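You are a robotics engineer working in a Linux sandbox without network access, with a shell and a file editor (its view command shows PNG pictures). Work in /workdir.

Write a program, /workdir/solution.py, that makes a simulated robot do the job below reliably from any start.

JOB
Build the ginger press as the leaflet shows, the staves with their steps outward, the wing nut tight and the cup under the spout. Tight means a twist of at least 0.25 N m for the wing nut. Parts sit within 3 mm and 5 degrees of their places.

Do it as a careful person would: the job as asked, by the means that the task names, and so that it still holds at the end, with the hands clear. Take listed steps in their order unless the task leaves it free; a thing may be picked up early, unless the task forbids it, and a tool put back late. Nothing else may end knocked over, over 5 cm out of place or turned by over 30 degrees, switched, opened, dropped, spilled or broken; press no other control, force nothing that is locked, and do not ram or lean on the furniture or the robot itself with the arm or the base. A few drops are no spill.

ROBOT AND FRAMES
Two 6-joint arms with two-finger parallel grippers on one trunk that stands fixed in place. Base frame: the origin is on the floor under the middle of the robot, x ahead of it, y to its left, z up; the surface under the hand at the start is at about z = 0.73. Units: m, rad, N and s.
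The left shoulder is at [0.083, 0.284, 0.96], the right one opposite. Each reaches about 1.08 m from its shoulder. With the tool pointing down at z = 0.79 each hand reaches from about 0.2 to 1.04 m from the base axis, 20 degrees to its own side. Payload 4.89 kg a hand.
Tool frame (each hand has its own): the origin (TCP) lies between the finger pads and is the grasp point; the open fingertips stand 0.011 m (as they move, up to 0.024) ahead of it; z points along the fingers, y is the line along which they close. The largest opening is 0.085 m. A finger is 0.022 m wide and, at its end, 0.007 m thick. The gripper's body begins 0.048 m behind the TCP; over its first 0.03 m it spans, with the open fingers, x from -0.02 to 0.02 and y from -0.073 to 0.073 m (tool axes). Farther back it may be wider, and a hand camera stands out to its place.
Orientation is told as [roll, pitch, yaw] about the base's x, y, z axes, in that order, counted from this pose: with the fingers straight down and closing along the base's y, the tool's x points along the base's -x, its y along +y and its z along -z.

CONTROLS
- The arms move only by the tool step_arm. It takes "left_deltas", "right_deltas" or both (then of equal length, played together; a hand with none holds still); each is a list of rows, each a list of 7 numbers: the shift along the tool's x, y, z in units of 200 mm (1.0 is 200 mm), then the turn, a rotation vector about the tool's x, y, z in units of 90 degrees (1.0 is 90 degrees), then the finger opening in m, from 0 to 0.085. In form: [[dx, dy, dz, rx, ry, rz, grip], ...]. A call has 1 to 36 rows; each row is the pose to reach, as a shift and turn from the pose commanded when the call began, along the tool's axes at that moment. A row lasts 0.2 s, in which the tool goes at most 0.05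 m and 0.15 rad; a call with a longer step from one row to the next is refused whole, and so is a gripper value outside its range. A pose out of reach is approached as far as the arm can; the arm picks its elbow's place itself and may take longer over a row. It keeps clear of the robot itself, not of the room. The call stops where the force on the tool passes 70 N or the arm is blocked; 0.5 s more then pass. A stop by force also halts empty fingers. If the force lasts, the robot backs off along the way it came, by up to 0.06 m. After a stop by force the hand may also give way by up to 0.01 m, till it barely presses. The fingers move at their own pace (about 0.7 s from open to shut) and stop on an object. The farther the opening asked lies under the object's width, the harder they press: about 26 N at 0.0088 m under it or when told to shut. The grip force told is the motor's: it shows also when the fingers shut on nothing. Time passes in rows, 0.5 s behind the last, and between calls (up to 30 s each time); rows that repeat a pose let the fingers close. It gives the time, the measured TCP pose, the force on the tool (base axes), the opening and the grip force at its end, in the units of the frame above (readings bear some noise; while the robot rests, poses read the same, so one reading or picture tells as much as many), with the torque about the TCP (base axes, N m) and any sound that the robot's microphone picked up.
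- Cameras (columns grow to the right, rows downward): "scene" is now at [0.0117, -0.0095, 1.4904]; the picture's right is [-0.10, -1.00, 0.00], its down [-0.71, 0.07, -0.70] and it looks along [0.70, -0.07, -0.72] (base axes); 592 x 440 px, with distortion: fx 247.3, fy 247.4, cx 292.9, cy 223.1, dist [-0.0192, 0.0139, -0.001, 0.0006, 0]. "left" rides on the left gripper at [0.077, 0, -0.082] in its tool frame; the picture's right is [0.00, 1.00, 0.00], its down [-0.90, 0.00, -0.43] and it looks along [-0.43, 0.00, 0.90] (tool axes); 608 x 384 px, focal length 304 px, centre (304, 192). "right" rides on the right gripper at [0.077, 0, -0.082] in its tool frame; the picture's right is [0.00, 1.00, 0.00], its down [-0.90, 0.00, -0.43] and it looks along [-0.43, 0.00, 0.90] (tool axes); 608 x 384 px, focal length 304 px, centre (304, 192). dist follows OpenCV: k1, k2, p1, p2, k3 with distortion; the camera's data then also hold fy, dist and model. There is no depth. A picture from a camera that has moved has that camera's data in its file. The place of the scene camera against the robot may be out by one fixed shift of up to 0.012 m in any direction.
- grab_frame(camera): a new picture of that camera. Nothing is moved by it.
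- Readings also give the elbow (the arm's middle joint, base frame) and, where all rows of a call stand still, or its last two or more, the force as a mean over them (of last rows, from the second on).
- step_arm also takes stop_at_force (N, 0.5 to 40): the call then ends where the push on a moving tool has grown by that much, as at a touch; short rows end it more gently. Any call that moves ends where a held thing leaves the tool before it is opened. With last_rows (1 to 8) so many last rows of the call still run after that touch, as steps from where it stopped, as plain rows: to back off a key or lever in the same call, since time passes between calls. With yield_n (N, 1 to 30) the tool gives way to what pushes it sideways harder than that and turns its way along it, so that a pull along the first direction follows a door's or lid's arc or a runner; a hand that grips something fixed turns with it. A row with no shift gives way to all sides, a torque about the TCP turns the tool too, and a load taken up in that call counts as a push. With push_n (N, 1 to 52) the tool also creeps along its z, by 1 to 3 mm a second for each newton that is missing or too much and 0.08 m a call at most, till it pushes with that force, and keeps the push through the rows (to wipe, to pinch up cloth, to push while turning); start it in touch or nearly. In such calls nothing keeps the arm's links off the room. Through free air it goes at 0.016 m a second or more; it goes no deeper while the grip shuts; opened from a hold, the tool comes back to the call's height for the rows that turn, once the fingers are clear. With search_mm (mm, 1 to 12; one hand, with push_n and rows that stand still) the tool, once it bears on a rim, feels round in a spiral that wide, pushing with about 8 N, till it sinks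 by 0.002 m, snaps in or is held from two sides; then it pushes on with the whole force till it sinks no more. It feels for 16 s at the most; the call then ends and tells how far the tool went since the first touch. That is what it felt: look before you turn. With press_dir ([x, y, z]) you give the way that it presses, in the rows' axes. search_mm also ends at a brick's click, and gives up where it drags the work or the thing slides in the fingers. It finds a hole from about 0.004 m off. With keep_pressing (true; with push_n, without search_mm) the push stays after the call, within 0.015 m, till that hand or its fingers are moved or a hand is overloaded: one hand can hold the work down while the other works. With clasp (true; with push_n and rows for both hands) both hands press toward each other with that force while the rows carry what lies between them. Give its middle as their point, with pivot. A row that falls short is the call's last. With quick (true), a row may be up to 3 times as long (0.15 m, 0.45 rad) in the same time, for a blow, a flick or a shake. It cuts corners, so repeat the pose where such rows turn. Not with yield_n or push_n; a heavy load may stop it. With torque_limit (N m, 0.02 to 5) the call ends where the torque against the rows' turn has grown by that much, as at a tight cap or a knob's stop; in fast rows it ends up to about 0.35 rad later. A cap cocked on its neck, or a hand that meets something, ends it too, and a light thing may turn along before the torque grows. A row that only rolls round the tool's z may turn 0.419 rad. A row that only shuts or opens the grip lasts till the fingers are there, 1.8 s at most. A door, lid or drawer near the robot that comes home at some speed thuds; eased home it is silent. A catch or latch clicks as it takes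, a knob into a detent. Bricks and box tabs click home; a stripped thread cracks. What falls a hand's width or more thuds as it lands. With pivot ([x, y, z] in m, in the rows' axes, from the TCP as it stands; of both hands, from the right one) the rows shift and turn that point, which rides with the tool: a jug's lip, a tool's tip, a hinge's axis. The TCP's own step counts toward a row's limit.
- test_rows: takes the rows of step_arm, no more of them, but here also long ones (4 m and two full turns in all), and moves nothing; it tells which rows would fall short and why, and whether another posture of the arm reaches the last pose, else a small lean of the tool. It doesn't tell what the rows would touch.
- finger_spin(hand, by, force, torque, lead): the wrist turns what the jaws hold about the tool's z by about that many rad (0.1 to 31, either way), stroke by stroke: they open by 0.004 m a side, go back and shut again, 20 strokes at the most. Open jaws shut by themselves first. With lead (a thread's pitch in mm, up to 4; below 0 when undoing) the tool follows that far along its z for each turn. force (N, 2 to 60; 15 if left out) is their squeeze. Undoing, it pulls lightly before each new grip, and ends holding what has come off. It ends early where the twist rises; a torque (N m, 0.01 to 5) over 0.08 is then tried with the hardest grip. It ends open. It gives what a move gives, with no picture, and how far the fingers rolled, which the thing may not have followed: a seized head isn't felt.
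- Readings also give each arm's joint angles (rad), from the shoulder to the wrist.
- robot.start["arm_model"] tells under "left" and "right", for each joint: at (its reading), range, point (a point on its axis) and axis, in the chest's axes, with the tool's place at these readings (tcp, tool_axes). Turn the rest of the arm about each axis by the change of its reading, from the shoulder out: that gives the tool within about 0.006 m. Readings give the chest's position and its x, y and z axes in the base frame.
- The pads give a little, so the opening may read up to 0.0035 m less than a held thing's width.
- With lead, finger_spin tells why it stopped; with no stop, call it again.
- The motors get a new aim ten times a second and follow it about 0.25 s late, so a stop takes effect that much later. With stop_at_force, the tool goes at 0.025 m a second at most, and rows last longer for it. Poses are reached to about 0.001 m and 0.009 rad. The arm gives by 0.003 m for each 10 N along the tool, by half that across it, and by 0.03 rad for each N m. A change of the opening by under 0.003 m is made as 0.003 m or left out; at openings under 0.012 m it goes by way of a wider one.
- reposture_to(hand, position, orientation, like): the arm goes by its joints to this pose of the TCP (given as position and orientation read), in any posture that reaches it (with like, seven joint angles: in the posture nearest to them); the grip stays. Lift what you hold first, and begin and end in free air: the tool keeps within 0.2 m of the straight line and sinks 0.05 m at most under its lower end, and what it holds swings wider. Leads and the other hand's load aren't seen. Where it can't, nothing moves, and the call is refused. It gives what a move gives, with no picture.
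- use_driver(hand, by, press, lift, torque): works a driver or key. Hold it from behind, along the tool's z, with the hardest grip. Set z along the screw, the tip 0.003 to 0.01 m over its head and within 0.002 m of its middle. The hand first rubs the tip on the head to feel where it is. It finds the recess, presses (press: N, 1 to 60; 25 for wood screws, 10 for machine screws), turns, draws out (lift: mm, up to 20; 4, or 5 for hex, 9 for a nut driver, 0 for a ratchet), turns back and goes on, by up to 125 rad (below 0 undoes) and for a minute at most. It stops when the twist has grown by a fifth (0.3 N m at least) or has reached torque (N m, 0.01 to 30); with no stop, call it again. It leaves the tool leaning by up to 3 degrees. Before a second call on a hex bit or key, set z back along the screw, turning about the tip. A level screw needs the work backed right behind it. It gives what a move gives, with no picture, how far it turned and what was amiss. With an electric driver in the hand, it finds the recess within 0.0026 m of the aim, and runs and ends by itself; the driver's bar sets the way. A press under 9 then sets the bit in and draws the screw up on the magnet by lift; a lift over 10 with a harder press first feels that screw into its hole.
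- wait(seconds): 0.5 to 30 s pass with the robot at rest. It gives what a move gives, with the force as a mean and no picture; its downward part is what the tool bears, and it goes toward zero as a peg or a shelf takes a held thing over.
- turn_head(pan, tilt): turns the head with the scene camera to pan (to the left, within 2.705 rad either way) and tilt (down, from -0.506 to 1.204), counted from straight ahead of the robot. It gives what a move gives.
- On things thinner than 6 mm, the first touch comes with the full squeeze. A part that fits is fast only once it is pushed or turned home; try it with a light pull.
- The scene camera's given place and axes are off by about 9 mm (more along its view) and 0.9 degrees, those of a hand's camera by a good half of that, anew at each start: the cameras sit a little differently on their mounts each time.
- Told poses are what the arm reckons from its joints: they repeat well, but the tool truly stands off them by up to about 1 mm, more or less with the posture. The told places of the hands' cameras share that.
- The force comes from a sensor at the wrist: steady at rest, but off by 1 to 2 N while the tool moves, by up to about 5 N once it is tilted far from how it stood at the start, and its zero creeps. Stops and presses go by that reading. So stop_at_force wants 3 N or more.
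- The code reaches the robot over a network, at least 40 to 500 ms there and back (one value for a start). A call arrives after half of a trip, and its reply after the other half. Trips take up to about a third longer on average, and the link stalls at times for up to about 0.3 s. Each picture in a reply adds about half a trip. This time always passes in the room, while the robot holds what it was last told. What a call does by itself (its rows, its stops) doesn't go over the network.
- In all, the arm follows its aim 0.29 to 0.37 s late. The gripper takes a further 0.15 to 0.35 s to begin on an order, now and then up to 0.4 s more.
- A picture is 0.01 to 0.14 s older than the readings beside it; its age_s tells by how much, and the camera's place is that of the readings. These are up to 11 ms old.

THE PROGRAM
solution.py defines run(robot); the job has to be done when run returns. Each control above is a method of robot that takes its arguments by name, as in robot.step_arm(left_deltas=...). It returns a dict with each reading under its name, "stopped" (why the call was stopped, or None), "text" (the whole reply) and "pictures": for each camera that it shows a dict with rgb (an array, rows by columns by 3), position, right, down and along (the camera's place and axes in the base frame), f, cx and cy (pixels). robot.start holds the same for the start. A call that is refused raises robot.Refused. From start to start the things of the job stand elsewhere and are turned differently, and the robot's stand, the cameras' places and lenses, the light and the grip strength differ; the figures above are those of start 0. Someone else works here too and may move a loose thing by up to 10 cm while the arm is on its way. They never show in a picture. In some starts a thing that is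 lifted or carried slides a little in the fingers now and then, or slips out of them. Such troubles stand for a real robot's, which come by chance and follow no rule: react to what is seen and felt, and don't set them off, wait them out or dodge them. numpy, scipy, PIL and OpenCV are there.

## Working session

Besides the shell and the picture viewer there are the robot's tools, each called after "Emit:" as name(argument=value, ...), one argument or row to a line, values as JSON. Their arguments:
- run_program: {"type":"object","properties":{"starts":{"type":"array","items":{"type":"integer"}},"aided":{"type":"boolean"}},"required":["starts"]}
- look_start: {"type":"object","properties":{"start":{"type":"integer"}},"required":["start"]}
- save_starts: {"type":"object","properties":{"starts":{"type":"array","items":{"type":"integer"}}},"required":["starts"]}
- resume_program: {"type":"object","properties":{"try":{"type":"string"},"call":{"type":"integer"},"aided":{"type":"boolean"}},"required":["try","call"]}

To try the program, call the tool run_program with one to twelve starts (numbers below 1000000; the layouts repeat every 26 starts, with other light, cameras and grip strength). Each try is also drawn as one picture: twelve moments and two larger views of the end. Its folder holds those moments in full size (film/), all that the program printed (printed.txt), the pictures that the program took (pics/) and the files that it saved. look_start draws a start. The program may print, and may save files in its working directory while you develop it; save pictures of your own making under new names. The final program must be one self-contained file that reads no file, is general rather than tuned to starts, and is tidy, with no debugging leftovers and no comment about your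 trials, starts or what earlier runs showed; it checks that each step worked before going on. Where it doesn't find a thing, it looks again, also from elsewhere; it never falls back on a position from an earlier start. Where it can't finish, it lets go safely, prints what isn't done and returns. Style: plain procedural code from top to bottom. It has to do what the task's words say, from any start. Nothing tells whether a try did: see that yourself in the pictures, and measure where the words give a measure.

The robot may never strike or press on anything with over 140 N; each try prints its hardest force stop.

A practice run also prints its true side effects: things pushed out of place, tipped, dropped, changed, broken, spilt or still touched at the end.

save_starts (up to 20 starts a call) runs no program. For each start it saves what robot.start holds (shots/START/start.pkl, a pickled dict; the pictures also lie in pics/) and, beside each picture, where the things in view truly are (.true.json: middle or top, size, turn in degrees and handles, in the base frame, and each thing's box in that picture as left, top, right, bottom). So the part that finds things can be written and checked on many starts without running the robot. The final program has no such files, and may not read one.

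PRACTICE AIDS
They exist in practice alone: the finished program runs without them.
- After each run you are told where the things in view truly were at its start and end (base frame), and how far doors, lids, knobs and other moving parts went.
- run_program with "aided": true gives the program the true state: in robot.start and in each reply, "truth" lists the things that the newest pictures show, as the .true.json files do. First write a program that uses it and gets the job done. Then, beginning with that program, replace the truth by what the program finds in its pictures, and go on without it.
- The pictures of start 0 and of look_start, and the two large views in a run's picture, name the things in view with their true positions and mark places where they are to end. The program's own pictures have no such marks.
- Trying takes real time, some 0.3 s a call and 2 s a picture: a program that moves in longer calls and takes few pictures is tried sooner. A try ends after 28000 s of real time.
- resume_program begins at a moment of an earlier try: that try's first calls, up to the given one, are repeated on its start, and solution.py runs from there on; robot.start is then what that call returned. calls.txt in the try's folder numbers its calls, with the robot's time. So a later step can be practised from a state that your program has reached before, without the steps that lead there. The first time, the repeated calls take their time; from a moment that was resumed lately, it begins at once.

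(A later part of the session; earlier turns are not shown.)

```bash
cd /workdir && cat src/p6_see.py
```

```text
# ---------------------------------------------------------------- finding the parts

LYING = (0.015, 0.015, 0.0003, 0.003, 0.003, 0.3)
RACKED = (0.0006, 0.0006, 0.0003, 0.008, 0.008, 0.03)
LEANING = (0.002, 0.002, 0.001, 0.1, 0.1, 0.1)
FALLEN = (0.005, 0.005, 0.005, 0.15, 0.15, 0.15)
MAP_STEP, DARK, ANY_COLOUR = 0.002, 0.16, (0, 200, 0.25)


def uncovered(view, things):
    """A mask of the pixels that show neither the hands nor any of the things."""
    height, width = view["rgb"].shape[:2]
    rays = rays_through(view, np.mgrid[1.5:height:4, 1.5:width:4].reshape(2, -1).T[:, ::-1])
    eye = view["camera"][:3, 3]
    free = np.isinf(first_hit(view["hands"], eye, rays, 0.003)) & np.isinf(first_hit(things, eye, rays, 0.004))
    return cv2.resize(np.float32(free).reshape(height // 4, width // 4), (width, height))


def table_map(job, view, z, things):
    """The picture as a map of the level z round the press: the grid, its log brightness and where that is to be seen."""
    xs, ys = job["press"][0, 3] + np.arange(-0.36, 0.42, MAP_STEP), np.arange(-0.8, 0.8, MAP_STEP)
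    grid = np.stack(np.meshgrid(xs, ys, [z], indexing="ij"), -1)[:, :, 0]
    pixels = np.clip(project(view, grid.reshape(-1, 3)), -10, 2000).reshape(len(xs), len(ys), 2)
    free = uncovered(view, things)
    free[[0, -1]], free[:, [0, -1]] = 0, 0
    return grid, sample(np.log(view["rgb"].mean(2) + 10), pixels), np.float32(sample(free, pixels) > 0.9)


def standing(job, *without):
    """The things that may hide a part."""
    return [item for item in room(job, *without) if item["model"] is not TABLE and item["model"] is not BOUND]


def is_over_table(job, point):
    return 0 < inland(job, point[0]) < 0.65 and abs(point[1] - job["press"][1, 3]) < HALF_TABLE


def find_leaflet(job, views):
    """Places the leaflet by its white lower edge; None if that doesn't show."""
    maps = [table_map(job, view, job["table z"], [job["fixtures"]["press"], job["fixtures"]["spindle"]]) for view in views]
    grid, steps, seen = maps[0][0], 0, 0
    for _, brightness, free in maps:
        free = free * np.roll(free, 3, 0) * np.roll(free, -3, 0)
        steps, seen = steps + np.clip(np.roll(brightness, -2, 0) - np.roll(brightness, 3, 0), 0, 0.25) * free, seen + free
    edge = np.float32((steps - 0.1 * seen) / (seen + 0.5))
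    edge[grid[..., 0] < job["press"][0, 3] + 0.09] = 0
    best = (0.0, None)
    for yaw in np.arange(-30, 30.1, 1.0) * DEG:
        kernel = np.zeros((141, 281), np.float32)
        along = np.arange(-130, 131)
        rows, columns = np.round([70 - along * np.sin(yaw), 140 + along * np.cos(yaw)]).astype(int)
        kernel[rows, columns] = np.where(np.abs(along) * MAP_STEP < 0.21, 1, -1)
        _, score, _, (column, row) = cv2.minMaxLoc(cv2.filter2D(edge, -1, kernel, borderType=cv2.BORDER_CONSTANT))
        best = max(best, (score, flat(*grid[row, column], yaw)), key=lambda entry: entry[0])
    return best[1] if best[0] > 6 else None


def patch_guesses(job, view, model, colour, ways, turns, things):
    """Poses for the patches of the colour that are about the model's size: for each way to lie, the turns that suit best."""
    mask = colour_mask(view, colour)
    patches = cv2.morphologyEx(np.uint8(mask * uncovered(view, things) > 0.5), cv2.MORPH_CLOSE, np.ones((3, 3)))
    _, _, stats, centres = cv2.connectedComponentsWithStats(patches)
    guesses = []
    for area, centre in zip(stats[1:, 4], centres[1:]):
        spot = on_level(view, centre, job["table z"] + model["middle"][2])[0]
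        size = model["radius"] * view["f"] / ((spot - view["camera"][:3, 3]) @ view["camera"][:3, 2])
        if not (0.15 * size ** 2 < area < 5 * size ** 2 and is_over_table(job, spot)):
            continue
        sight = window(view, thing(model, frame(spot - model["middle"])), things, mask)
        for number, way in enumerate(ways):
            spot = on_level(view, centre, job["table z"] + carry(way, model["middle"])[2])[0]
            options = [thing(model, flat(spot[0], spot[1], job["table z"], yaw) @ way)
                       for yaw in np.arange(0, 360 / (turns if number == 0 else 1), 15) * DEG]
            scores = np.array([overlap(view, item, *sight)[0] for item in options])
            guesses += [options[k] for k in np.argsort(-scores)[:2] if scores[k] > 0.3]
    return guesses


def ring_guesses(job, view, name, things, rise=0.0):
    """Poses for a hoop where the picture shows a circle of its size, turned so that its ears lie on edges."""
    model, z = KINDS[name]["model"], job["table z"] + rise
    grid, brightness, free = table_map(job, view, z + model["high"][2], things)
    slope = cv2.Sobel(brightness, cv2.CV_32F, 0, 1) + 1j * cv2.Sobel(brightness, cv2.CV_32F, 1, 0)
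    lines = slope ** 2 / (np.abs(slope) ** 2 + 0.2) * free
    offsets = np.mgrid[-30:31, -30:31] * MAP_STEP
    band = np.abs(np.hypot(*offsets) - model["high"][1] + 0.0023) < 0.004
    kernel = np.exp(2j * np.arctan2(offsets[1], offsets[0])) * band / band.sum()
    score = sum(cv2.filter2D(np.float32(pick(lines)), -1, np.float32(pick(kernel))) for pick in (np.real, np.imag))
    ears = model["edges"][(np.abs(model["edges"][:, 0]) > model["high"][1] + 0.003) & (model["edges"][:, 8] > 0)]
    guesses = []
    for _ in range(3):
        _, peak, _, (column, row) = cv2.minMaxLoc(score)
        if peak < 0.2:
            break
        score[max(row - 10, 0):row + 11, max(column - 10, 0):column + 11] = 0
        if not is_over_table(job, grid[row, column]):
            continue
        poses = [flat(*grid[row, column, :2], z, yaw) for yaw in np.arange(0, 180, 3) * DEG]
        strengths = []
        for pose in poses:
            cells = (carry(pose, ears[:, :3])[:, :2] - grid[0, 0, :2]) / MAP_STEP
            found = sample(np.float32(np.dstack([lines.real, lines.imag])), cells[:, ::-1]) @ (1, 1j)
            strengths.append(np.real(found / (ears[:, 9:12] @ pose[:2, :3].T @ (1, 1j)) ** 2).mean())
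        guesses.append(thing(model, poses[np.argmax(strengths)]))
    return guesses


def hoop_evidence(views, item, blockers, dark, share):
    """How sure a hoop is, by the share of its edges found; on the table its top must also be as dark or bright as it should."""
    share *= 1.4 if dark else 1.15
    if item.get("state") in ("held", "placed"):
        return share
    angles = np.arange(120) * 3 * DEG
    top = np.c_[np.cos(angles), np.sin(angles), 0 * angles] * (item["model"]["high"][1] - 0.0023) + 0.014 * UP
    top, shades = carry(item["pose"], top), []
    for view in views:
        seen = top[in_sight(view, top, blockers)]
        if len(seen):
            shades.extend(sample(view["light"][..., 1], project(view, seen)))
    return share if len(shades) > 8 and (np.median(shades) < DARK) == dark else 0.0


def turn_of_ears(views, hoop, blockers, widest):
    """The turn about its axis, up to widest degrees, that lays the hoop's ears best on the pictures' edges."""
    edges = hoop["model"]["edges"]
    ears = dict(hoop["model"], edges=edges[np.abs(edges[:, 0]) > hoop["model"]["high"][1] + 0.002])

    def score(turn):
        total = -4 * abs(turn)
        for view in views:
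            _, pixels, normals, _ = visible_edges(view, thing(ears, hoop["pose"] @ flat(0, 0, 0, turn)), blockers)
            reach = max(1.2, 0.0012 * view["f"] / norm(middle_of(hoop) - view["camera"][:3, 3]))
            if len(pixels):
                offsets, weights = find_edges(view["light"], pixels, normals, reach)
                total += (weights * (np.abs(offsets) < reach) - 0.35).sum()
        return total

    return max(np.arange(-widest, widest + 1, 2) * DEG, key=score)


def right_way_round(views, cup, blockers):
    """The cup as posed or end for end, whichever suits the pictures: only at its open end does the rim outshine the inside."""
    height, votes = cup["model"]["high"][2], 0.0
    for view in views:
        facing = unit(view["camera"][:3, 3] - middle_of(cup)) @ cup["pose"][:3, 2]
        rim, inside = (carry(cup["pose"], np.c_[circle(radius), np.full(32, height * (facing > 0))]) for radius in (0.0231, 0.0198))
        seen = in_sight(view, rim, blockers) & in_sight(view, inside, blockers)
        if abs(facing) > 0.3 and seen.sum() > 16:
            rim, inside = (sample(view["rgb"], project(view, points[seen])).max(1) + 8 for points in (rim, inside))
            votes += np.sign(facing) * np.clip(np.median(np.log(rim / inside)) - 0.2, -0.2, 0.2)
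    return cup if votes >= 0 else dict(cup, pose=cup["pose"] @ frame(height * UP, (np.pi, 0, 0)))


def judge(views, name, item, blockers, spread=LYING, axes=None, reaches=(7, 4, 2.5, 1.5)):
    """Fits a part to the pictures from a guess. Gives its pose and how sure that is, from 0 to about 1."""
    colour = KINDS[name]["colour"]
    guess, (item, share) = item["pose"], fit_pose(views, item, blockers, spread, colour, axes, reaches)
    if KINDS[name]["turns"] == ROUND:
        item = dict(item, pose=item["pose"] @ flat(0, 0, 0, -yaw_of(inverse(guess) @ item["pose"])))
    if name == "cup" and item.get("state") not in ("held", "placed"):
        item = right_way_round(views, item, blockers)
    if colour is not None:
        return item["pose"], float(np.sqrt(share * evidence(views, item, blockers, colour)))
    turn = turn_of_ears(views, item, blockers, 46 if spread is FALLEN else 24) if share > 0.25 else 0.0
    if abs(turn) > 3 * DEG:
        turned = dict(item, pose=item["pose"] @ flat(0, 0, 0, turn))
        item, share = fit_pose(views, turned, blockers, spread, None, axes, (2.5, 1.5))
    return item["pose"], hoop_evidence(views, item, blockers, name == "wide hoop", share)


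def search(job, views, name, *without):
    """All poses at which the pictures show an unknown part of this kind, the surest first."""
    sort, things, found = KINDS[name], standing(job, *without), []
    for view in views:
        if sort["colour"] is None:
            guesses = ring_guesses(job, view, name, things)
        else:
            guesses = patch_guesses(job, view, sort["model"], sort["colour"], sort["rests"], sort["turns"], things)
        for item in guesses:
            showing = [other for other in views if in_sight(other, middle_of(item)[None], things)[0] or other is view]
            item = fit_pose([view], item, things, LYING, sort["colour"], reaches=(7, 4))[0]
            pose, sureness = judge(showing, name, item, things)
            if sureness > 0.5 and distance(thing(sort["model"], pose), things, 0.0) > -0.003:
                found.append((sureness, pose))
    kept = []
    for _, pose in sorted(found, key=lambda entry: -entry[0]):
        item = thing(sort["model"], pose)
        if distance(item, kept, 0.0) > -0.001 and all(norm(middle_of(item) - middle_of(other)) > 0.008 for other in kept):
            kept.append(item)
    return [item["pose"] for item in kept]


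def rack_with(holes):
    """The model of the rack with staves in these holes, their steps along its x."""
    return body(*RACK["solids"], *[solid for hole in holes for solid in stave(pose=RACK_HOLES[hole], step=0.003)])


def beside_rack(job):
    return [item for item in standing(job) if item["model"] is not RACK and "hole" not in item]


def set_rack(job, pose):
    job["fixtures"]["rack"] = thing(RACK, pose)
    for item in job["parts"]:
        if "hole" in item:
            item.update(pose=pose @ RACK_HOLES[item["hole"]], state="loose")


def find_rack(job, views, holes):
    """The pose of the rack that has staves in these holes; None if it doesn't show."""
    model, things, found = rack_with(holes), beside_rack(job), []
    for view in views:
        for item in patch_guesses(job, view, model, RACK_COLOUR, rests(model, (0, 0)), 2, things)[:2]:
            item = fit_pose([view], item, things, LYING, RACK_COLOUR, reaches=(24, 12, 6))[0]
            showing = [other for other in views if in_sight(other, middle_of(item)[None], things)[0] or other is view]
            found.append((evidence(showing, item, things, RACK_COLOUR), item, showing))
    if not found:
        return None
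    _, item, showing = max(found, key=lambda entry: entry[0])
    item = fit_pose(showing, item, things, LYING, RACK_COLOUR)[0]
    if evidence(showing, item, things, RACK_COLOUR) < 0.7:
        return None
    fits = [fit_pose(showing, thing(model, item["pose"] @ flat(0, 0, 0, yaw)), things, LYING, reaches=(2.5, 1.5))
            for yaw in (0, np.pi)]
    return max(fits, key=lambda fit: fit[1])[0]["pose"]


def looks_like(view, name):
    """How much each pixel has the part's colour; the hoops have none, and are dark or bright."""
    if KINDS[name]["colour"] is not None:
        return colour_mask(view, KINDS[name]["colour"])
    return (1 - colour_mask(view, ANY_COLOUR)) * ((view["light"][..., 1] < DARK) == (name == "wide hoop"))


def votes(view, name, things, points):
    """For each point: 1 where the picture shows the part's colour and no known thing explains it, -1 where it shows another."""
    mask, eye = looks_like(view, name)[1::2, 1::2], view["camera"][:3, 3]
    rays = rays_through(view, np.mgrid[1:2 * mask.shape[0]:2, 1:2 * mask.shape[1]:2].reshape(2, -1).T[:, ::-1])
    depths = np.array([first_hit([item], eye, rays, 0.0015) for item in things])
    shades, explained = np.log(view["rgb"][1::2, 1::2].reshape(-1, 3) + 15), np.zeros(len(rays))
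    for number, item in enumerate(things):
        own = (depths.argmin(0) == number) & np.isfinite(depths[number])
        if own.any():
            unlike = np.linalg.norm(shades[own] - np.median(shades[own], 0), axis=1)
            alike = item["model"] is LEAFLET or item.get("name") == name or (item["model"] is TABLE and name == "narrow hoop")
            explained[own] = 1 if alike else np.clip(2.5 - unlike / 0.2, 0, 1)
    depth = np.minimum(np.minimum(depths.min(0), first_hit(view["hands"], eye, rays, 0.003)), 9)
    layers = np.dstack([mask * (2 - explained.reshape(mask.shape)) - 1, depth.reshape(mask.shape)])
    cells = np.floor(project(view, points) / 2).astype(int)
    inside = np.all((cells >= 0) & (cells < mask.shape[::-1]), axis=1)
    vote, depth = layers[cells[:, 1] * inside, cells[:, 0] * inside].T
    return vote * inside * ((points - eye) @ view["camera"][:3, 2] < depth)


def carved_guesses(job, views, name, things, spot):
    """Poses in which the part would fill the lumps of its colour that the pictures agree on round the spot."""
    step, dice, cells = 0.003, job["dice"], np.mgrid[0:120, 0:120, 0:64]
    corner, cloud = np.array([spot[0] - 0.18, spot[1] - 0.18, job["table z"] + 0.002]), filling(name) / step
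    space = sum(votes(view, name, things + [job["fixtures"]["table"]], corner + step * cells.reshape(3, -1).T) for view in views)
    space = ndimage.gaussian_filter(np.maximum(space, 0.4 * space).reshape(cells.shape[1:]), 0.6)
    lumps, count = ndimage.label(space > 1.25)
    sizes, guesses = ndimage.sum(space, lumps, np.arange(1, count + 1)), []
    for lump in [k + 1 for k in np.argsort(-sizes)[:8] if sizes[k] > 25]:
        turns = Rotation.random(8000, dice)
        middles = dice.choice(cells[:, lumps == lump].T, len(turns)) - turns.apply(dice.choice(cloud, len(turns)))
        for spread in (0.2, 0.15, 0.12, 0.07, 0.04, 0.0):
            points = middles[:, None] + cloud @ turns.as_matrix().transpose(0, 2, 1)
            scores = ndimage.map_coordinates(space, points.reshape(-1, 3).T, order=1, cval=-2).reshape(len(middles), -1)
            best = np.repeat(np.argsort(-scores.mean(1))[:20], 50)
            turns = Rotation.from_rotvec(dice.normal(0, spread, (len(best), 3))) * turns[best]
            middles = middles[best] + dice.normal(0, 8 * spread, (len(best), 3))
        guesses.append(frame(corner + step * middles[0], turns[0].as_rotvec()) @ frame(-KINDS[name]["model"]["middle"]))
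    return guesses


def levelled(job, name, guess):
    """The pose nearest to the guess in which the part lies level on the table or on the rack."""
    sort = KINDS[name]
    turn, rest = min(((pose @ inverse(rest), rest) for pose in variants(name, guess) for rest in sort["rests"]),
                     key=lambda entry: tilt_of(entry[0]))
    x, y, z = carry(guess, sort["model"]["middle"]) - carry(rest, sort["model"]["middle"])
    return flat(x, y, job["table z"] + RACK["high"][2] * (z > job["table z"] + RACK["high"][2] / 2), yaw_of(turn)) @ rest


def could_lie(job, item, pose):
    """Whether the part would touch something at this pose, yet lie in nothing but the rack's holes or the disc's slots."""
    posed, things = thing(item["model"], pose), room(job, item)
    fits_hole = item["name"] == "stave" and abs(pose[2, 2]) > 0.6
    solid = [other for other in things if not (fits_hole and (other["model"] is RACK or other["model"] is PRESS))]
    return distance(posed, things, 0.005) < 0.004 and distance(posed, solid, 0.0) > -0.004


def jiggled(job, model, pose):
    """The pose shifted and turned by chance, so that the model's corners move by a few millimetres."""
    half, middle = (model["high"] - model["low"]) / 2, frame(model["middle"])
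    turn = job["dice"].normal(0, 0.005 / np.sqrt(half @ half - half ** 2))
    return pose @ middle @ frame(job["dice"].normal(0, 0.0015, 3), turn) @ inverse(middle)


def identify(job, views, item, guesses):
    """The best fit of the part, lying in any way, near one of the guessed poses: its pose and how sure that is."""
    name, things, best = item["name"], standing(job, item), (None, 0.0)
    for _ in range(3):
        rough = [judge(views, name, dict(item, pose=guess), things, FALLEN) for guess in guesses]
        for (guess, _), swap in product(sorted(rough, key=lambda fit: -fit[1])[:2], lookalikes(name)):
            for start, spread, bonus in ((guess @ swap, FALLEN, 0.0), (levelled(job, name, guess @ swap), LYING, 0.05)):
                pose, sureness = judge(views, name, dict(item, pose=start), things, spread)
                if sureness + bonus > best[1] and could_lie(job, item, pose):
                    best = (pose, sureness + bonus)
        say("    identify", name, len(guesses), round(best[1], 2))
        if not 0.35 < best[1] < 0.72:
            break
        guesses = [jiggled(job, item["model"], best[0]) for _ in range(16)]
    return best


def without_rack(job, view):
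    """The view with the rack's own brown taken out of its colours, since it would pass for a stave's."""
    brown = colour_mask(view, RACK_COLOUR) > 0.5
    covered = uncovered(view, []) - uncovered(view, [item for item in room(job) if item["model"] is RACK]) > 0.5
    if np.sum(brown & covered) < 400:
        return view
    yellower = view["hue"] - np.median(view["hue"][brown & covered])
    unlike = np.clip(np.maximum(yellower - 4, -20 - yellower) / 3, 0, 1)
    return dict(view, saturation=view["saturation"] * np.where(covered, unlike, 1))


def refit_neighbours(job, views, item, spot):
    """Corrects the poses of the racked staves round the spot that a falling part has pushed aslant."""
    for other in parts_in(job, "loose"):
        if other is item or "hole" not in other or norm((middle_of(other) - spot)[:2]) > 0.15:
            continue
        things = standing(job, other)
        fits = [judge(views, "stave", dict(other, pose=other["pose"] @ frame(turn=turn)), things, LEANING, other["pose"])
                for turn in [np.zeros(3)] + [8 * DEG * level(angle * DEG) for angle in range(0, 360, 45)]]
        upright = judge(views, "stave", other, things, RACKED, reaches=(2.5, 1.5))[1]
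        pose, sureness = max(fits, key=lambda fit: fit[1])
        if sureness > max(upright + 0.1, 0.55) and tilt_of(pose) > 3 * DEG:
            say("    aslant", other["hole"], round(upright, 2), round(sureness, 2), round(tilt_of(pose) / DEG, 1))
            other["pose"] = pose
            del other["hole"]


def search_round(job, views, item, spot, radius, guesses):
    """Looks in pictures from several sides for a part that may have fallen on or against something near the spot."""
    views = [without_rack(job, view) for view in views]
    refit_neighbours(job, views, item, spot)
    things = standing(job, item)
    found = carved_guesses(job, views, item["name"], things, spot)
    if KINDS[item["name"]]["colour"] is None:
        found += [guess["pose"] for view in views for rise in (0, 0.012, 0.025)
                  for guess in ring_guesses(job, view, item["name"], things, rise)]
    found = [pose for pose in guesses + found if norm((middle_of(dict(item, pose=pose)) - spot)[:2]) < radius]
    pose, sureness = identify(job, views, item, found)
    item.update(dict(pose=pose, state="loose") if sureness > 0.55 else dict(state="lost"))
    say("  search_round", item["name"], item["state"], round(sureness, 2), pose is not None and (middle_of(dict(item, pose=pose)).round(4).tolist(), pose[2, :3].round(2).tolist(), round(yaw_of(pose) / DEG)))


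def bare_table(job, views):
    """Spots in front of and beside the press that have nothing round them but bare table and known things."""
    seen, strange = 0, 0
    for view in views:
        grid, brightness, free = table_map(job, view, job["table z"], standing(job))
        seen, strange = seen + free, strange + free * (np.abs(brightness - np.median(brightness[free > 0])) > 0.7)
    clutter = cv2.morphologyEx(np.uint8(strange > 0.7 * seen), cv2.MORPH_OPEN, np.ones((9, 9)))
    bare = cv2.distanceTransform(1 - clutter, cv2.DIST_L2, 3) * MAP_STEP > 0.06
    bare &= (inland(job, grid[..., 0]) > 0.065) & (grid[..., 0] < job["press"][0, 3] + 0.095) & (np.abs(grid[..., 1]) < 0.36)
    return grid[4::10, ::10][bare[4::10, ::10]]


def survey(job, hand, twist=0.0):
    """Pictures of this hand's half of the table; twist turns the viewpoints, to see it from elsewhere."""
    (x, y), side, views = job["press"][:2, 3], HANDS[hand], []
    for spot, heading, slant, roll, reach in (((x + 0.15, y), -65, 30, -45, 0.42), ((x + 0.1, 0.36 * side), 0, 15, 0, 0.4),
                                              ((x - 0.12, 0.36 * side), 0, 5, 0, 0.4), ((x - 0.15, 0.06 * side), -20, 10, 0, 0.36)):
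        pose = viewpoint(job, hand, np.array([*spot, job["table z"]]), heading * DEG * side + twist,
                         slant * DEG + abs(twist) / 3, roll * DEG * side, reach)
        if pose is not None:
            go(job, hand, pose)
            views.append(take_view(job, hand))
    return views


def parts_in(job, state):
    return [item for item in job["parts"] if item["state"] == state]


def take_stock(job, views):
    """Checks the loose parts against new pictures, and looks on the table in them for the lost ones."""
    if any("hole" in item for item in parts_in(job, "lost")):
        rack = find_rack(job, views, [item["hole"] for item in job["parts"] if "hole" in item])
        if rack is not None:
            set_rack(job, rack)
    for item in parts_in(job, "loose"):
        things, points = standing(job, item), carry(item["pose"], item["model"]["points"])
        showing = [view for view in views if "hole" not in item and in_sight(view, points, things).mean() > 0.8]
        if showing and judge(showing, item["name"], item, things)[1] < 0.35:
            item["state"] = "lost"
    for name in KINDS:
        missing = [item for item in parts_in(job, "lost") if item["name"] == name and "hole" not in item]
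        found = [pose for pose in (search(job, views, name) if missing else ())
                 if all(norm(pose[:3, 3] - decoy) > 0.03 for item in missing for decoy in item.get("decoys", ()))]
        for item, pose in zip(missing, found):
            item.update(pose=pose, state="loose")


def look_at(job, spot, turn, slant, reach):
    """A picture of the spot, from the nearer hand if it can, turned aside from its bearing; none if neither can."""
    for hand in sorted(HANDS, key=lambda side: -spot[1] * HANDS[side]):
        job["grip"][hand] = FULL_OPENING
        pose = viewpoint(job, hand, spot, bearing(hand, spot) + turn * DEG, slant * DEG, 0.0, reach)
        if pose is not None:
            go(job, hand, pose)
            return [take_view(job, hand)]
    return []


def look_round(job, item, spot):
    """Looks for a lost part round the spot, from more and more sides."""
    spot, views = np.array([*spot[:2], job["table z"] + 0.02]), []
    for turn, slant in ((0, 15), (-60, 35), (60, 35), (0, 45), (-110, 30), (110, 30)):
        if item["state"] == "lost":
            views += look_at(job, spot, turn, slant, 0.32)
            take_stock(job, views[-2:])
        if item["state"] == "lost" and "hole" not in item and len(views) >= 3:
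            over_goal = [shifted(item["goal"], UP * rise) for rise in np.arange(0, 0.08, 0.008) if "goal" in item]
            search_round(job, views, item, spot, 0.22, over_goal)


def inspect(job, item):
    """Looks closely at a part from three sides, to make sure how it lies and which way round."""
    spot = middle_of(item)
    views = [view for turn, slant in ((-65, 50), (0, 20), (65, 50)) for view in look_at(job, spot, turn, slant, 0.19)]
    if len(views) > 1:
        search_round(job, views, item, spot, 0.05, [item["pose"]])


def look_for_lost(job):
    """Looks for the lost parts: first round where they were last, then over the whole table and from other sides."""
    missing = [(item, item["pose"]) for item in parts_in(job, "lost") if item["pose"] is not None]
    for item, _ in missing:
        look_round(job, item, middle_of(item))
    for twist in (0, 40 * DEG, -40 * DEG):
        for hand in HANDS:
            if parts_in(job, "lost"):
                job["grip"][hand] = FULL_OPENING
                take_stock(job, survey(job, hand, twist))
    for item in parts_in(job, "lost"):
        for aside in (0, 0.2, -0.2):
            look_round(job, item, job["press"][:3, 3] + (-0.08, aside, 0))
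    if parts_in(job, "lost"):
        raise Unfinished("not found: " + ", ".join(sorted({item["name"] for item in parts_in(job, "lost")})))
    for item, last_pose in missing:
        if "hole" not in item:
            inspect(job, item)
        if item["state"] == "lost":
            item.update(decoys=item.get("decoys", []) + [item["pose"][:3, 3]], pose=last_pose)
    if parts_in(job, "lost"):
        raise Setback("what was seen from afar is another thing")


def get_bearings(job):
    """Finds the press, calibrates both hand cameras on it and finds the leaflet, the rack and all parts."""
    find_press(job)
    ahead = flat(job["press"][0, 3], 0, job["table z"])
    job["fixtures"].update(unexplored=thing(body(box(-0.4, 0.4, -0.8, 0.8, 0, 0.09, step=1)), ahead),
                           leaflet=thing(body(box(0.18, 0.4, -0.8, 0.8, 0, 0.3, step=1)), ahead))
    views = []
    for hand in HANDS:
        calibrate(job, hand, first=not views)
        views += survey(job, hand)
    del job["fixtures"]["unexplored"]
    leaflet = find_leaflet(job, views)
    if leaflet is not None:
        job["fixtures"]["leaflet"] = thing(LEAFLET, leaflet)
    take_stock(job, views)
    look_for_lost(job)
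    job["bare spots"] = bare_table(job, views)
```

```bash
cd /workdir && sed -n '/^def tips_behind/,$p' dev/src_021/p7_plan.py; sed -n '/^def shove/,/^def /p' dev/src_021/p8a_handle.py; python3 dev/audit.py 024 | cut -c1-220
```

```text
def tips_behind(item, push):
    """Points just behind the part, at the level of its underside, from which a fingertip would push it this way."""
    ahead, side, middle = unit(push), unit(np.cross(UP, push)), middle_of(item)
    points = carry(item["pose"], item["model"]["points"]) - middle
    for aside in (0, 0.6 * (points @ side).max(), 0.6 * (points @ side).min()):
        strip = points[np.abs(points @ side - aside) < 0.012]
        yield middle + aside * side + ((strip @ ahead).min() - 0.016) * ahead + strip[:, 2].min() * UP


def plan_shove(job, item):
    """A hand and its poses to come down behind the part, push it into the open and go up; None if there is no way."""
    things, lift, pushes = standing(job, item), way_up(job, item), roomy_pushes(job, item)[:30]
    angles = np.mgrid[0:61:15, 0:360:30].reshape(2, -1).T * DEG
    for least, push in product((0.008, 0.002), pushes):
        way = [lift, np.zeros(3), push + 0.008 * unit(push), push + lift]
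        for tip, (lean, turn), hand in product(tips_behind(item, push), angles, HANDS):
            tool = leaning(tip + UP * (0.003 + 0.011 * np.sin(lean)), np.arctan2(push[1], push[0]) + turn, lean)
            poses = np.array([shifted(tool @ frame((0, 0, -fingertip(SHUT))), offset) for offset in way])
            if (reachable(hand, poses, 0.008).all() and sweep(poses[1], SHUT, way[1::-1], [item], 0.001, 0.001) >= 0.001
                    and sweep(poses[1], SHUT, way[1:] + way[:2], things, least, least) >= least
                    and distance(hand_at(poses[1], SHUT), [job["fixtures"]["table"]], 0.002) >= 0.002
                    and all(arm_is_clear(hand, pose, room(job, item)) for pose in poses)):
                return hand, poses
    return None
def shove(job, item):
    """Pushes a part that lies too near to other things into the open, with the shut fingers."""
    found = plan_shove(job, item)
    say("  shove", found and (found[0], found[1][1][:3, 3].round(3).tolist(), (found[1][2] - found[1][1])[:2, 3].round(3).tolist()))
    if found is not None:
        hand, (above, behind, beyond, clear) = found
        make_room(job, hand, found[1], SHUT)
        set_grip(job, hand, SHUT)
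        go(job, hand, above)
        job["way out"][hand] = [above]
        move(job, hand, behind, stride=0.004, stop_at_force=4)
        if job["tool"][hand][2, 3] < behind[2, 3] + 0.003:
            beyond = shifted(beyond, UP * max(0.0, job["aim"][hand][2, 3] - behind[2, 3]))
            stopped = move(job, hand, beyond, stride=0.003, stop_at_force=6)
            job["way out"][hand] = [above, behind] if stopped else [clear]
            item["pose"] = shifted(item["pose"], job["tool"][hand][:3, 3] - behind[:3, 3])
    miss(item, "there was no room to take the %s")


def post_observer(job, hand, target, tools):
024_start26 ok
024_start27 ['wide hoop dr1.6 dz0.1 yaw4 tilt0', 'narrow hoop dr396.8 dz125.1 yaw-7 tilt0', 'puck dr2.4 dz0.1 yaw0 tilt0', 'plate dr429.6 dz120.1 yaw0 tilt0']
024_start28 ['stave dr1.6 dz0.0 yaw3 tilt4', 'stave dr3.2 dz0.0 yaw1 tilt5', 'stave dr4.4 dz0.0 yaw-0 tilt5', 'stave dr3.1 dz0.0 yaw3 tilt5']
024_start29 ['stave dr68.4 dz89.1 yaw-92 tilt96', 'wide hoop dr157.8 dz80.1 yaw17 tilt0', 'narrow hoop dr385.2 dz125.1 yaw-7 tilt0', 'plate dr136.4 dz120.1 yaw0 tilt0']
024_start32 ['puck dr2.8 dz0.0 yaw0 tilt0']
024_start33 ['wide hoop dr2.4 dz0.0 yaw0 tilt0']
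024_start36 ok
024_start46 ['stave dr1.1 dz0.0 yaw-3 tilt0', 'puck dr2.5 dz0.0 yaw0 tilt0']
```

View /workdir/view/a.png

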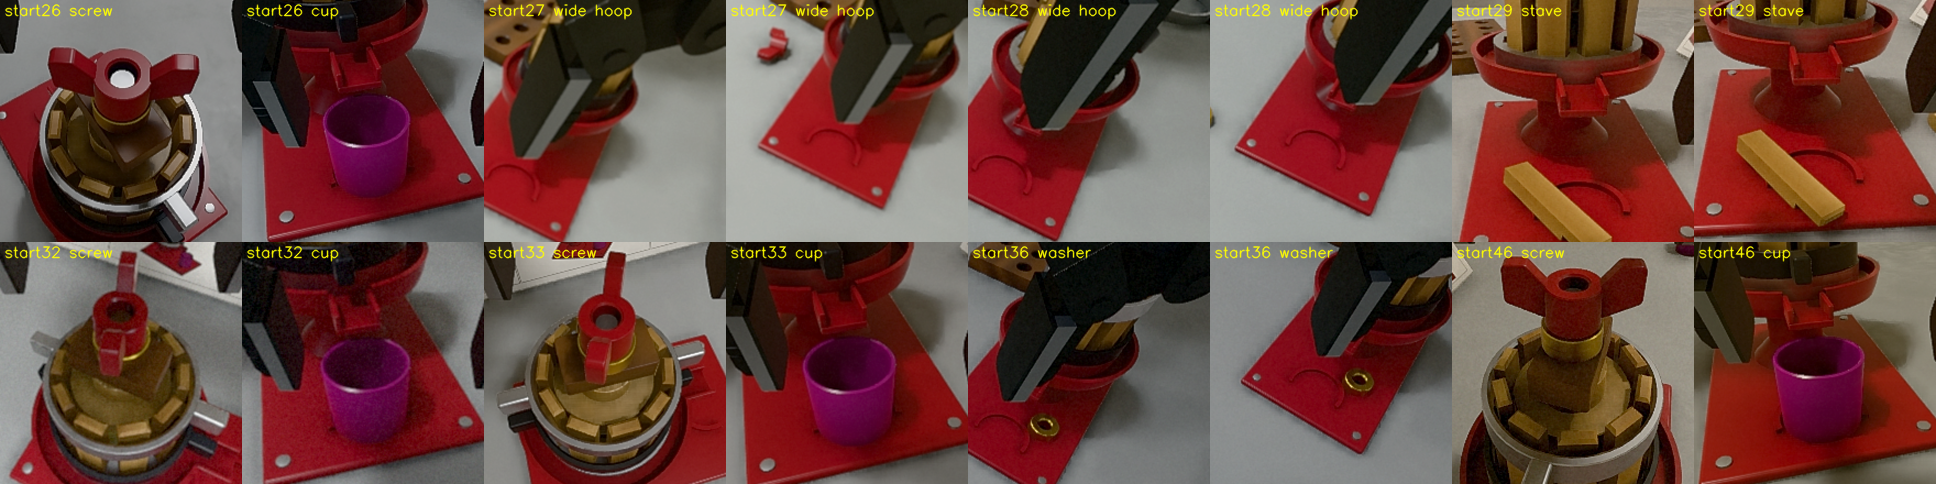

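```bash
cd /workdir && cat src/p4_move.py src/p8b_nut.py; cat dev/dbg.py dev/stress.py
```

```text
# ---------------------------------------------------------------- moving

class Setback(Exception):
    """A step went wrong in a way that a fresh look and another try may put right."""


class Unfinished(Exception):
    """The job can't be finished."""


def note(job, reply):
    """Takes the readings of a reply over."""
    job["reply"] = reply
    for hand in HANDS:
        pose = frame(reply[hand + "_position"] + job["offset"][hand])
        pose[:3, :3] = Rotation.from_euler("xyz", reply[hand + "_orientation"]).as_matrix() @ POINTING_DOWN
        job["tool"][hand] = pose
        job["width"][hand] = reply[hand + "_grip_width"]
        lag = difference(pose, job["aim"].get(hand, pose))
        if hand not in job["aim"] or norm(lag[:3]) > 0.0025 or norm(lag[3:]) > 0.02:
            job["aim"][hand] = pose
    return reply


def check_loads(job):
    """Raises a setback if a part has slipped out of a hand."""
    for hand, item in job["load"].items():
        shut = job["width"][hand] < job["grip"][hand] + 0.0015
        if item is not None and ("left the tool" in (job["reply"]["stopped"] or "") or shut):
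            job["load"][hand] = None
            item.update(state="lost", pose=job["tool"][hand] @ item["in hand"])
            raise Setback("the %s slipped out of the %s hand" % (item["name"], hand))


def play(job, hand, poses, **options):
    """Sends the poses as rows, in as few calls as it may. Returns why the arm stopped early, if it did."""
    poses = list(poses)
    while poses:
        start, rows = inverse(job["aim"][hand]), []
        for pose in poses[:36]:
            step = difference(start @ pose, np.eye(4))
            if rows and norm(step[3:]) > 2.7:
                break
            rows.append([*(step[:3] / 0.2), *(step[3:] / (np.pi / 2)), job["grip"][hand]])
        reply = job["robot"].step_arm(**{hand + "_deltas": rows}, **options)
        job["aim"][hand], poses = poses[len(rows) - 1], poses[len(rows):]
        note(job, reply)
        if reply["stopped"]:
            job["aim"][hand] = job["tool"][hand]
        check_loads(job)
        if reply["stopped"]:
            return reply["stopped"]
    return None


def move(job, hand, goal, stride=0.02, swing=0.08, **options):
    """A straight move, at most stride metres and swing radians a row."""
    return play(job, hand, between(hand, job["aim"][hand], goal, stride, swing), **options)


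def back_out(job, hand):
    """Draws the hand back from a narrow place along the way that it came."""
    while job["way out"][hand]:
        stopped = move(job, hand, job["way out"][hand][-1], stride=0.01)
        job["way out"][hand].pop()
        if stopped:
            raise Setback(stopped)


def set_grip(job, hand, opening):
    job["grip"][hand] = float(np.clip(opening, 0, FULL_OPENING))
    play(job, hand, [job["aim"][hand]] * 2)
    for _ in range(3):
        before = job["width"][hand]
        note(job, job["robot"].wait(seconds=0.5))
        if abs(job["width"][hand] - before) < 0.0004:
            break
    return job["width"][hand]


def force_on(job, hand):
    return np.array(note(job, job["robot"].wait(seconds=0.5))[hand + "_mean force"])


def room(job, *without):
    """All known things that stand or lie somewhere, but for the given ones."""
    things = list(job["fixtures"].values()) + [part for part in job["parts"] if part["state"] not in ("lost", "held")]
    return [item for item in things if not any(item is other for other in without)]


def arm_is_clear(hand, pose, things, margin=0.006):
    centres, radii = arm_balls(hand, pose)
    for item in things:
        near = np.linalg.norm(centres - middle_of(item), axis=1) < radii + margin + item["model"]["radius"]
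        if near.any():
            local = carry(inverse(item["pose"]), centres[near])
            if (gap(item["model"]["solids"], local) < radii[near] + margin).any():
                return False
    return True


def arms_are_apart(hand, pose, opening, other_pose, other_opening, margin=0.03):
    own, other = hand_at(pose, opening), hand_at(other_pose, other_opening)
    (centres, radii), (other_centres, other_radii) = arm_balls(hand, pose), arm_balls(OTHER[hand], other_pose)
    if (np.linalg.norm(centres[:, None] - other_centres, axis=2) < radii[:, None] + other_radii + margin + 0.01).any():
        return False
    return (distance(own, [other], margin) >= margin and arm_is_clear(hand, pose, [other], margin)
            and arm_is_clear(OTHER[hand], other_pose, [own], margin))


def headroom(job, hand, pose, things, limit):
    """How far the hand and its load stay from the things at this pose, up to limit."""
    load = job["load"][hand]
    limit = distance(hand_at(pose, job["width"][hand]), things, limit)
    if load is not None:
        return distance(thing(load["model"], pose @ load["in hand"]), things, limit)
    if abs(job["grip"][hand] - job["width"][hand]) > 0.002:
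        return distance(hand_at(pose, job["grip"][hand]), things, limit)
    return limit


def raised(hand, pose, z):
    """The pose lifted to the height z, and drawn toward the shoulder as far as the reach demands."""
    pose = shifted(pose, UP * max(0, z - pose[2, 3]))
    for _ in range(20):
        if posture(hand, pose)["spare"] < 0.012:
            pose = shifted(pose, -0.01 * posture(hand, pose)["ahead"])
    return pose


def waypoint_choices(hand, start, goal):
    """Lists of waypoints between two poses, the shortest first."""
    top = max(start[2, 3], goal[2, 3])
    yield []
    yield [raised(hand, start, start[2, 3] + 0.055)]
    for z in (top, top + 0.04, top + 0.09, top + 0.16):
        yield from ([raised(hand, start, z)], [raised(hand, goal, z)], [raised(hand, start, z), raised(hand, goal, z)])
    drawn_back = [pose @ frame((0, 0, -0.05)) for pose in (start, goal)]
    for z in (0, top + 0.06, top + 0.14):
        middle = [raised(hand, pose, z) for pose in drawn_back]
        yield from ([middle[0]], [middle[1]], [drawn_back[0], *middle, drawn_back[1]])
    for z in (top + 0.05, top + 0.15):
        for x, y, yaw in ((0.66, 0.27, 0), (0.66, 0.27, 90), (0.66, 0.27, -90), (0.8, 0.48, 0), (0.55, 0.0, 0)):
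            near = leaning((x, y * HANDS[hand], z), yaw * DEG)
            yield from ([near], [raised(hand, start, z), near, raised(hand, goal, z)])


def inland(job, x):
    """How far this x lies behind the table's front edge."""
    return x - job["press"][0, 3] + job["room in front"]


def underside(pose, item):
    """The height of the held part's lowest point when the tool is at this pose."""
    return carry(pose @ item["in hand"], item["model"]["points"][::4])[:, 2].min()


def low_waypoints(start, goal, item):
    """Lists of waypoints on which the held part stays low, comes up beside the goal and reaches it from there."""
    for lift, aside in product((0, 0.04), (0, 0.06)):
        first = shifted(start, UP * lift)
        rise = min(underside(first, item) - underside(goal, item), lift)
        for radius, angle, bend, higher in product((0.09, 0.13, 0.17), range(0, 360, 30), (0, 70, -70), (0, 0.02)):
            beside = shifted(goal, radius * level(angle * DEG) + UP * rise)
            above = shifted(goal, 0.5 * radius * level((angle + bend) * DEG) + UP * max(rise, higher))
            yield [first, shifted(first, (aside, 0, 0)), beside, above]


def drop_risk(job, stops, item):
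    """What it would cost to lose the part on the way through these poses: most from high up near the table's edge."""
    spots = np.array([(inland(job, pose[0, 3]), pose[1, 3], underside(pose, item) - job["table z"]) for pose in stops])
    behind_edge, _, height = np.linspace(spots[:-1], spots[1:], 7).T
    chance = np.exp(-np.maximum(behind_edge, 0) / (0.03 + 0.35 * np.abs(height))) + 0.5 * height
    return chance.mean(1) @ np.linalg.norm(np.diff(spots, axis=0), axis=1)


def find_route(job, hand, goal):
    """The rows of a free way to goal, with as wide a berth as can be had; None if there is none."""
    start, other, things, load = job["aim"][hand], OTHER[hand], room(job), job["load"][hand]
    ends = [(pose[:3, 3], headroom(job, hand, pose, things, 0.03)) for pose in (start, goal)]
    routes = [[start, *waypoints, goal] for waypoints in waypoint_choices(hand, start, goal)]
    if load is not None:
        routes += [[start, *waypoints, goal] for waypoints in low_waypoints(start, goal, load)]
        routes.sort(key=lambda stops: drop_risk(job, stops, load))

    def apart(pose, berth):
        return arms_are_apart(hand, pose, job["width"][hand], job["tool"][other], job["width"][other], berth + 0.008)

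    def free(pose, berth):
        need = min([berth] + [min(0.7 * spare, spare - 0.001) + 6 * berth * norm(pose[:3, 3] - at) for at, spare in ends])
        return (headroom(job, hand, pose, things, need) >= need and arm_is_clear(hand, pose, things, 0.0)
                and apart(pose, berth))

    for berth in (0.02, 0.007):
        known = {}
        for stops in routes if apart(goal, berth) else ():
            legs = {first.tobytes() + last.tobytes(): (first, last)
                    for first, last in zip(stops, stops[1:]) if norm(difference(first, last)) > 1e-6}
            for key, leg in legs.items():
                if key not in known and all(known.get(each, True) for each in legs):
                    poses = between(hand, *leg, 0.012, 0.06)
                    known[key] = (reachable(hand, np.array(poses), 0.001).all()
                                  and all(free(pose, berth) for pose in poses[::-5] + poses))
            if all(known.get(key) for key in legs):
                return [pose for leg in legs.values() for pose in between(hand, *leg, 0.035, 0.13) + [leg[1]]]
    return None


def parked(hand):
    return leaning((0.56, 0.5 * HANDS[hand], 1.02), 0.0)


def try_going(job, hand, goal):
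    """Takes the hand to goal through free air. Tells whether there was a way."""
    rows = find_route(job, hand, goal)
    stopped = rows and play(job, hand, rows)
    if stopped:
        raise Setback(stopped)
    return rows is not None


def go(job, hand, goal):
    """Takes the hand to goal through free air, after parking the other hand, or both, if need be."""
    for to_park in ([], [OTHER[hand]], [hand, OTHER[hand]]):
        for side in to_park:
            try_going(job, side, parked(side))
        if try_going(job, hand, goal):
            return
    raise Setback("no free way for the %s hand" % hand)


def make_room(job, hand, poses, opening):
    """Parks the other hand if it is near any of these poses of this hand."""
    other = OTHER[hand]
    if not all(arms_are_apart(hand, pose, opening, job["tool"][other], job["width"][other], 0.022) for pose in poses):
        go(job, other, parked(other))


# ---------------------------------------------------------------- screwing the wing nut down

PITCH, NUT_OPENING = 0.00175, 0.072
# Twists in N m. The first two count from the friction of the thread's free run.
TIGHT, AMPLY_TIGHT, TWIST_LIMIT = 0.3, 0.41, 0.65
# Across the hub and across the wing tips: the width, the height over the nut's foot and how far the grip may slip round.
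NUT_GRIPS = ((0.024, 0.013, 60 * DEG), (0.0574, 0.02, 22 * DEG))


def wrench(job, yaw, lean, height, quarter):
    """The tool on the nut at this height: across the hub for an even quarter, across the wing tips for an odd one."""
    width, above_foot, _ = NUT_GRIPS[quarter % 2]
    return job["press"] @ leaning((0, 0, height + above_foot), yaw, lean) @ frame((0, 0, 0.004 - fingertip(width)))


def choose_swing(job, nut):
    """The hand and the lean with which the tool can swing farthest round the spindle, and the ends of that swing."""
    things, options = room(job, nut), []
    for hand in HANDS:
        for lean in np.arange(0, 46, 7.5) * DEG:
            def is_free(yaw):
                tools = np.array([wrench(job, yaw, lean, height, 0) for height in (NUT_HOME, NUT_START + 0.012)])
                return (reachable(hand, tools, 0.012).all() and arm_is_clear(hand, tools[0], things)
                        and distance(hand_at(tools[0], NUT_OPENING), things, 0.005) >= 0.005)

            middle, ends = bearing(hand, job["press"][:3, 3]) - yaw_of(job["press"]), []
            for way in (-1, 1):
                steps = next((k for k in range(21) if not is_free(middle + way * k * 5 * DEG)), 21)
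                ends.append(middle + way * (steps - 1) * 5 * DEG)
            quarters = min(2, int((ends[1] - ends[0]) / (95 * DEG)))
            if quarters > 0:
                options.append((lean - quarters, hand, lean, *ends))
    if not options:
        raise Unfinished("no hand can swing round the wing nut")
    return min(options)[1:]


def twist_on_nut(job, hand):
    """The torque about the spindle with which the nut resists being turned clockwise."""
    force = force_on(job, hand)
    lever = job["tool"][hand][:3, 3] - job["press"][:3, 3]
    return job["reply"][hand + "_torque"][2] + np.cross(lever, force)[2]


def see_nut(job, hand, nut):
    """Fits the height and the turn of the nut on the spindle to a new picture."""
    views, things, fits = views_of(job, nut, [hand], True), standing(job, nut), []
    for turn in (0, 20, -20, 40, -40, 65, -65, 90):
        guess = dict(nut, pose=nut["pose"] @ flat(0, 0, 0, turn * DEG))
        fits.append(judge(views, "wing nut", guess, things, (0.0004, 0.0004, 0.002, 0.01, 0.01, 0.3)))
        if fits[0][1] > 0.7:
            break
    pose, sureness = max(fits, key=lambda fit: fit[1])
    local = inverse(job["press"]) @ pose
    say("  nut", len(fits), round(sureness, 2), "z", round(local[2, 3] * 1000, 1), "dyaw", round(difference(pose, nut["pose"])[5] / DEG, 1))
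    if sureness < 0.4:
        miss(nut, "the %s isn't on the spindle")
    nut["pose"] = job["press"] @ flat(0, 0, local[2, 3], yaw_of(local))
    return local[2, 3], yaw_of(local)


def steps_between(first, last, size):
    return np.linspace(first, last, int(abs(last - first) / size) + 2)[1:]


def stroke(job, hand, nut, lean, yaw, swing, friction):
    """Swings the open fingers back from yaw, grips the nut and turns it on, to the end of the swing or till it is tight.

    Gives the tool's new yaw, the greatest twist and whether the nut has come to bear.
    """
    low, high = swing
    height, turn = see_nut(job, hand, nut)
    quarter = int((high - turn) // (np.pi / 2))
    start, (width, _, slip) = turn + quarter * np.pi / 2, NUT_GRIPS[quarter % 2]

    def screwed(to):
        return wrench(job, to, lean, height - 0.001 - PITCH * (start - to) / (2 * np.pi), quarter)

    stopped = play(job, hand, [wrench(job, each, lean, height, quarter) for each in steps_between(yaw, start, 0.13)])
    job["way out"][hand] = [shifted(job["aim"][hand], UP * 0.025)]
    idle = twist_on_nut(job, hand)
    if stopped or abs(set_grip(job, hand, width - 0.012) - width) > 0.004:
        raise Setback("the fingers didn't close on the wing nut as they should")
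    pace = 0.12 if height > NUT_HOME + 0.003 else 0.04
    bears = play(job, hand, [screwed(each) for each in steps_between(start, low, pace)], torque_limit=0.13 + max(friction, 0.04))
    yaw = low + np.pi / 2 + wrap(yaw_of(inverse(job["press"]) @ job["tool"][hand]) + np.pi / 2 - low)
    job["way out"][hand] = [shifted(job["aim"][hand], UP * 0.025)]
    twist, last = twist_on_nut(job, hand) - idle, max(low - 5 * DEG, yaw - slip)
    say("  stroke", quarter % 2, round(start / DEG), round(yaw / DEG), "w", round(job["width"][hand] * 1000, 1), "twist", round(idle, 3), round(twist, 3), job["reply"][hand + "_gripper_force"], "t", job["reply"]["clock"])
    trace = []
    while bears and twist < friction + AMPLY_TIGHT and yaw > last:
        yaw -= DEG
        peaked = play(job, hand, [screwed(yaw)], torque_limit=TWIST_LIMIT - twist)
        reading = twist_on_nut(job, hand) - idle
        twist = TWIST_LIMIT if peaked else max(twist, reading)
        trace.append(round(reading * 100) if not peaked else "P")
    nut["pose"] = job["press"] @ flat(0, 0, height - PITCH * (start - yaw) / (2 * np.pi), turn + yaw - start)
    set_grip(job, hand, NUT_OPENING)
    if trace:
        say("    trace", *trace, "idle after", round(twist_on_nut(job, hand), 3))
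    return yaw, twist, bool(bears)


def tighten(job, nut):
    """Turns the nut down stroke by stroke, until it bears on the washer with more than the twist that counts as tight."""
    hand, lean, *swing = choose_swing(job, nut)
    say("swing", hand, lean / DEG, swing[0] / DEG, swing[1] / DEG)
    go(job, OTHER[hand], parked(OTHER[hand]))
    job["grip"][hand] = NUT_OPENING
    go(job, hand, wrench(job, swing[0], lean, NUT_START + 0.012, 0))
    yaw, free_twists, bearing_twists = swing[0], [0.04], []
    for _ in range(45):
        friction = float(np.clip(np.median(free_twists), 0.02, 0.15))
        yaw, twist, bears = stroke(job, hand, nut, lean, yaw, swing, friction)
        (bearing_twists if bears else free_twists).append(twist)
        if twist >= friction + AMPLY_TIGHT or sum(each >= friction + TIGHT for each in bearing_twists) > 1:
            back_out(job, hand)
            if see_nut(job, hand, nut)[0] > NUT_HOME + 0.003:
                raise Unfinished("the wing nut jams before it is down")
            nut["tight"] = True
            return
    raise Unfinished("the wing nut doesn't get tight")


import pickle as _pk, time as _tm, traceback as _tb
_N=[0]; _TRUTH=[None]
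def say(*a):
    with open('out.txt','a') as f: print(*[np.round(x,4).tolist() if isinstance(x,(np.ndarray,float)) else x for x in a],file=f)
class Spy:
    def __init__(s,r): s.r=r; s.Refused=r.Refused; s.start=r.start; s.n=0
    def __getattr__(s,k):
        def f(**kw):
            out=getattr(s.r,k)(**kw); s.n+=1
            if k=='grab_frame': _TRUTH[0]=out.get('truth')
            else:
                t=out['text']; extra=[l for l in t.split('\n') if any(w in l for w in ('thud','click','crack','short','sound','heard'))]
                if out.get('stopped') or extra: say('   #',s.n,k,'STOP '+str(out['stopped'])[:90] if out.get('stopped') else '',' | '.join(extra)[:200])
            return out
        return f
def describe(st):
    T0=st['start']@st['grasp']; T1=st['goal']@st['grasp']; h=st['hand']; tip=carry(st['grasp'],(0,0,fingertip(st['width'])-.004))
    return '%s c=%.2f w=%.1f at %s lean %d/%d up%d sp %d/%d roll %d/%d op %.1f drop %.1f rel %.1f'%(h[0],st['cost'],st['width']*1e3,(tip*1e3).round().astype(int).tolist(),np.arccos(min(1,-T0[2,2]))/DEG+.5,np.arccos(min(1,-T1[2,2]))/DEG+.5,T1[2,0]>0.01,posture(h,T0)['spare']*1e3,posture(h,T1)['spare']*1e3,posture(h,T0)['roll']/DEG,posture(h,T1)['roll']/DEG,st['opening']*1e3,st['drop']*1e3,st['release']*1e3)
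def _state(job):
    return dict(tool=dict(job['tool']),aim=dict(job['aim']),grip=dict(job['grip']),width=dict(job['width']),press=job.get('press'),clock=job['reply']['clock'],tag=job.get('tag'),call=job['robot'].n,
                parts=[{k:x for k,x in p.items() if k!='model'} for p in job['parts']],fixtures={k:x['pose'] for k,x in job['fixtures'].items()},offset=dict(job['offset']),mount=dict(job['mount']),zoom=dict(job['zoom']))
_take_view=take_view
def take_view(job,hand):
    v=_take_view(job,hand); v['n']=_N[0]; _N[0]+=1
    with open('views.pkl','ab') as f:
        _pk.dump(dict(_state(job),n=v['n'],hand=hand,told=v['told'],camera=v['camera'],f=v['f'],told_f=v['told_f'],centre=v['centre'],rgb=cv2.imencode('.png',v['rgb'].astype(np.uint8))[1],truth=_TRUTH[0]),f)
    if job.get('tag') not in ('cal','survey'): say('    v%d'%v['n'],hand[0],'call',job['robot'].n)
    return v
_survey=survey; _calibrate=calibrate; _run=run
def survey(job,*a,**k):
    t=job.get('tag'); job['tag']='survey'; out=_survey(job,*a,**k); job['tag']=t; return out
def calibrate(job,*a,**k):
    job['tag']='cal'; return _calibrate(job,*a,**k)
def save_state(job,name):
    with open('states.pkl','ab') as f: _pk.dump(dict(_state(job),bare=job['bare spots'],place=name),f)
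_take=take
def take(job,step):
    save_state(job,step['item']['name']); return _take(job,step)
def run(robot):
    try: _run(Spy(robot))
    except Exception: say(_tb.format_exc())

# practice only: lets go of the load at chance moments, to exercise the recovery
_JOB=[None]; _new_job=new_job
def new_job(robot):
    _JOB[0]=_new_job(robot); return _JOB[0]
_spy=Spy.__getattr__; _DROPS=[]; _RNG=[None]
def _ga(s,k):
    f=_spy(s,k)
    if k!='step_arm': return f
    def g(**kw):
        if _RNG[0] is None: _RNG[0]=np.random.default_rng(int(s.start['pictures']['scene']['rgb'].sum()))
        h='left' if 'left_deltas' in kw else 'right'; job=_JOB[0]; rows=kw[h+'_deltas']; it=job['load'][h]
        if it is not None and len(_DROPS)<7 and _DROPS.count(it['name'])<(2 if it['name']=='stave' else 1) and len(rows)>2 and rows[0][6]<it['width']:
            hit=np.flatnonzero(_RNG[0].random(len(rows))<(.5 if 'stop_at_force' in kw else 1)*{'stave':.003,'puck':.005,'wide hoop':.016,'narrow hoop':.016}.get(it['name'],.012))
            if len(hit):
                n=min(int(hit[0]),28); _DROPS.append(it['name']); wide=min(.085,max(.0125,it['width']+.007))
                rows=rows[:n]+[r[:6]+[wide] for r in rows[n:n+3]]
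                if 'stop_at_force' in kw: rows=rows[:n+1]
                rows+=[rows[-1]]*3
                out=f(**{h+'_deltas':rows}); say('INJECT',it['name'],out[h+'_position'])
                return dict(out,stopped='the held thing left the tool')
        return f(**kw)
    return g
Spy.__getattr__=_ga
```

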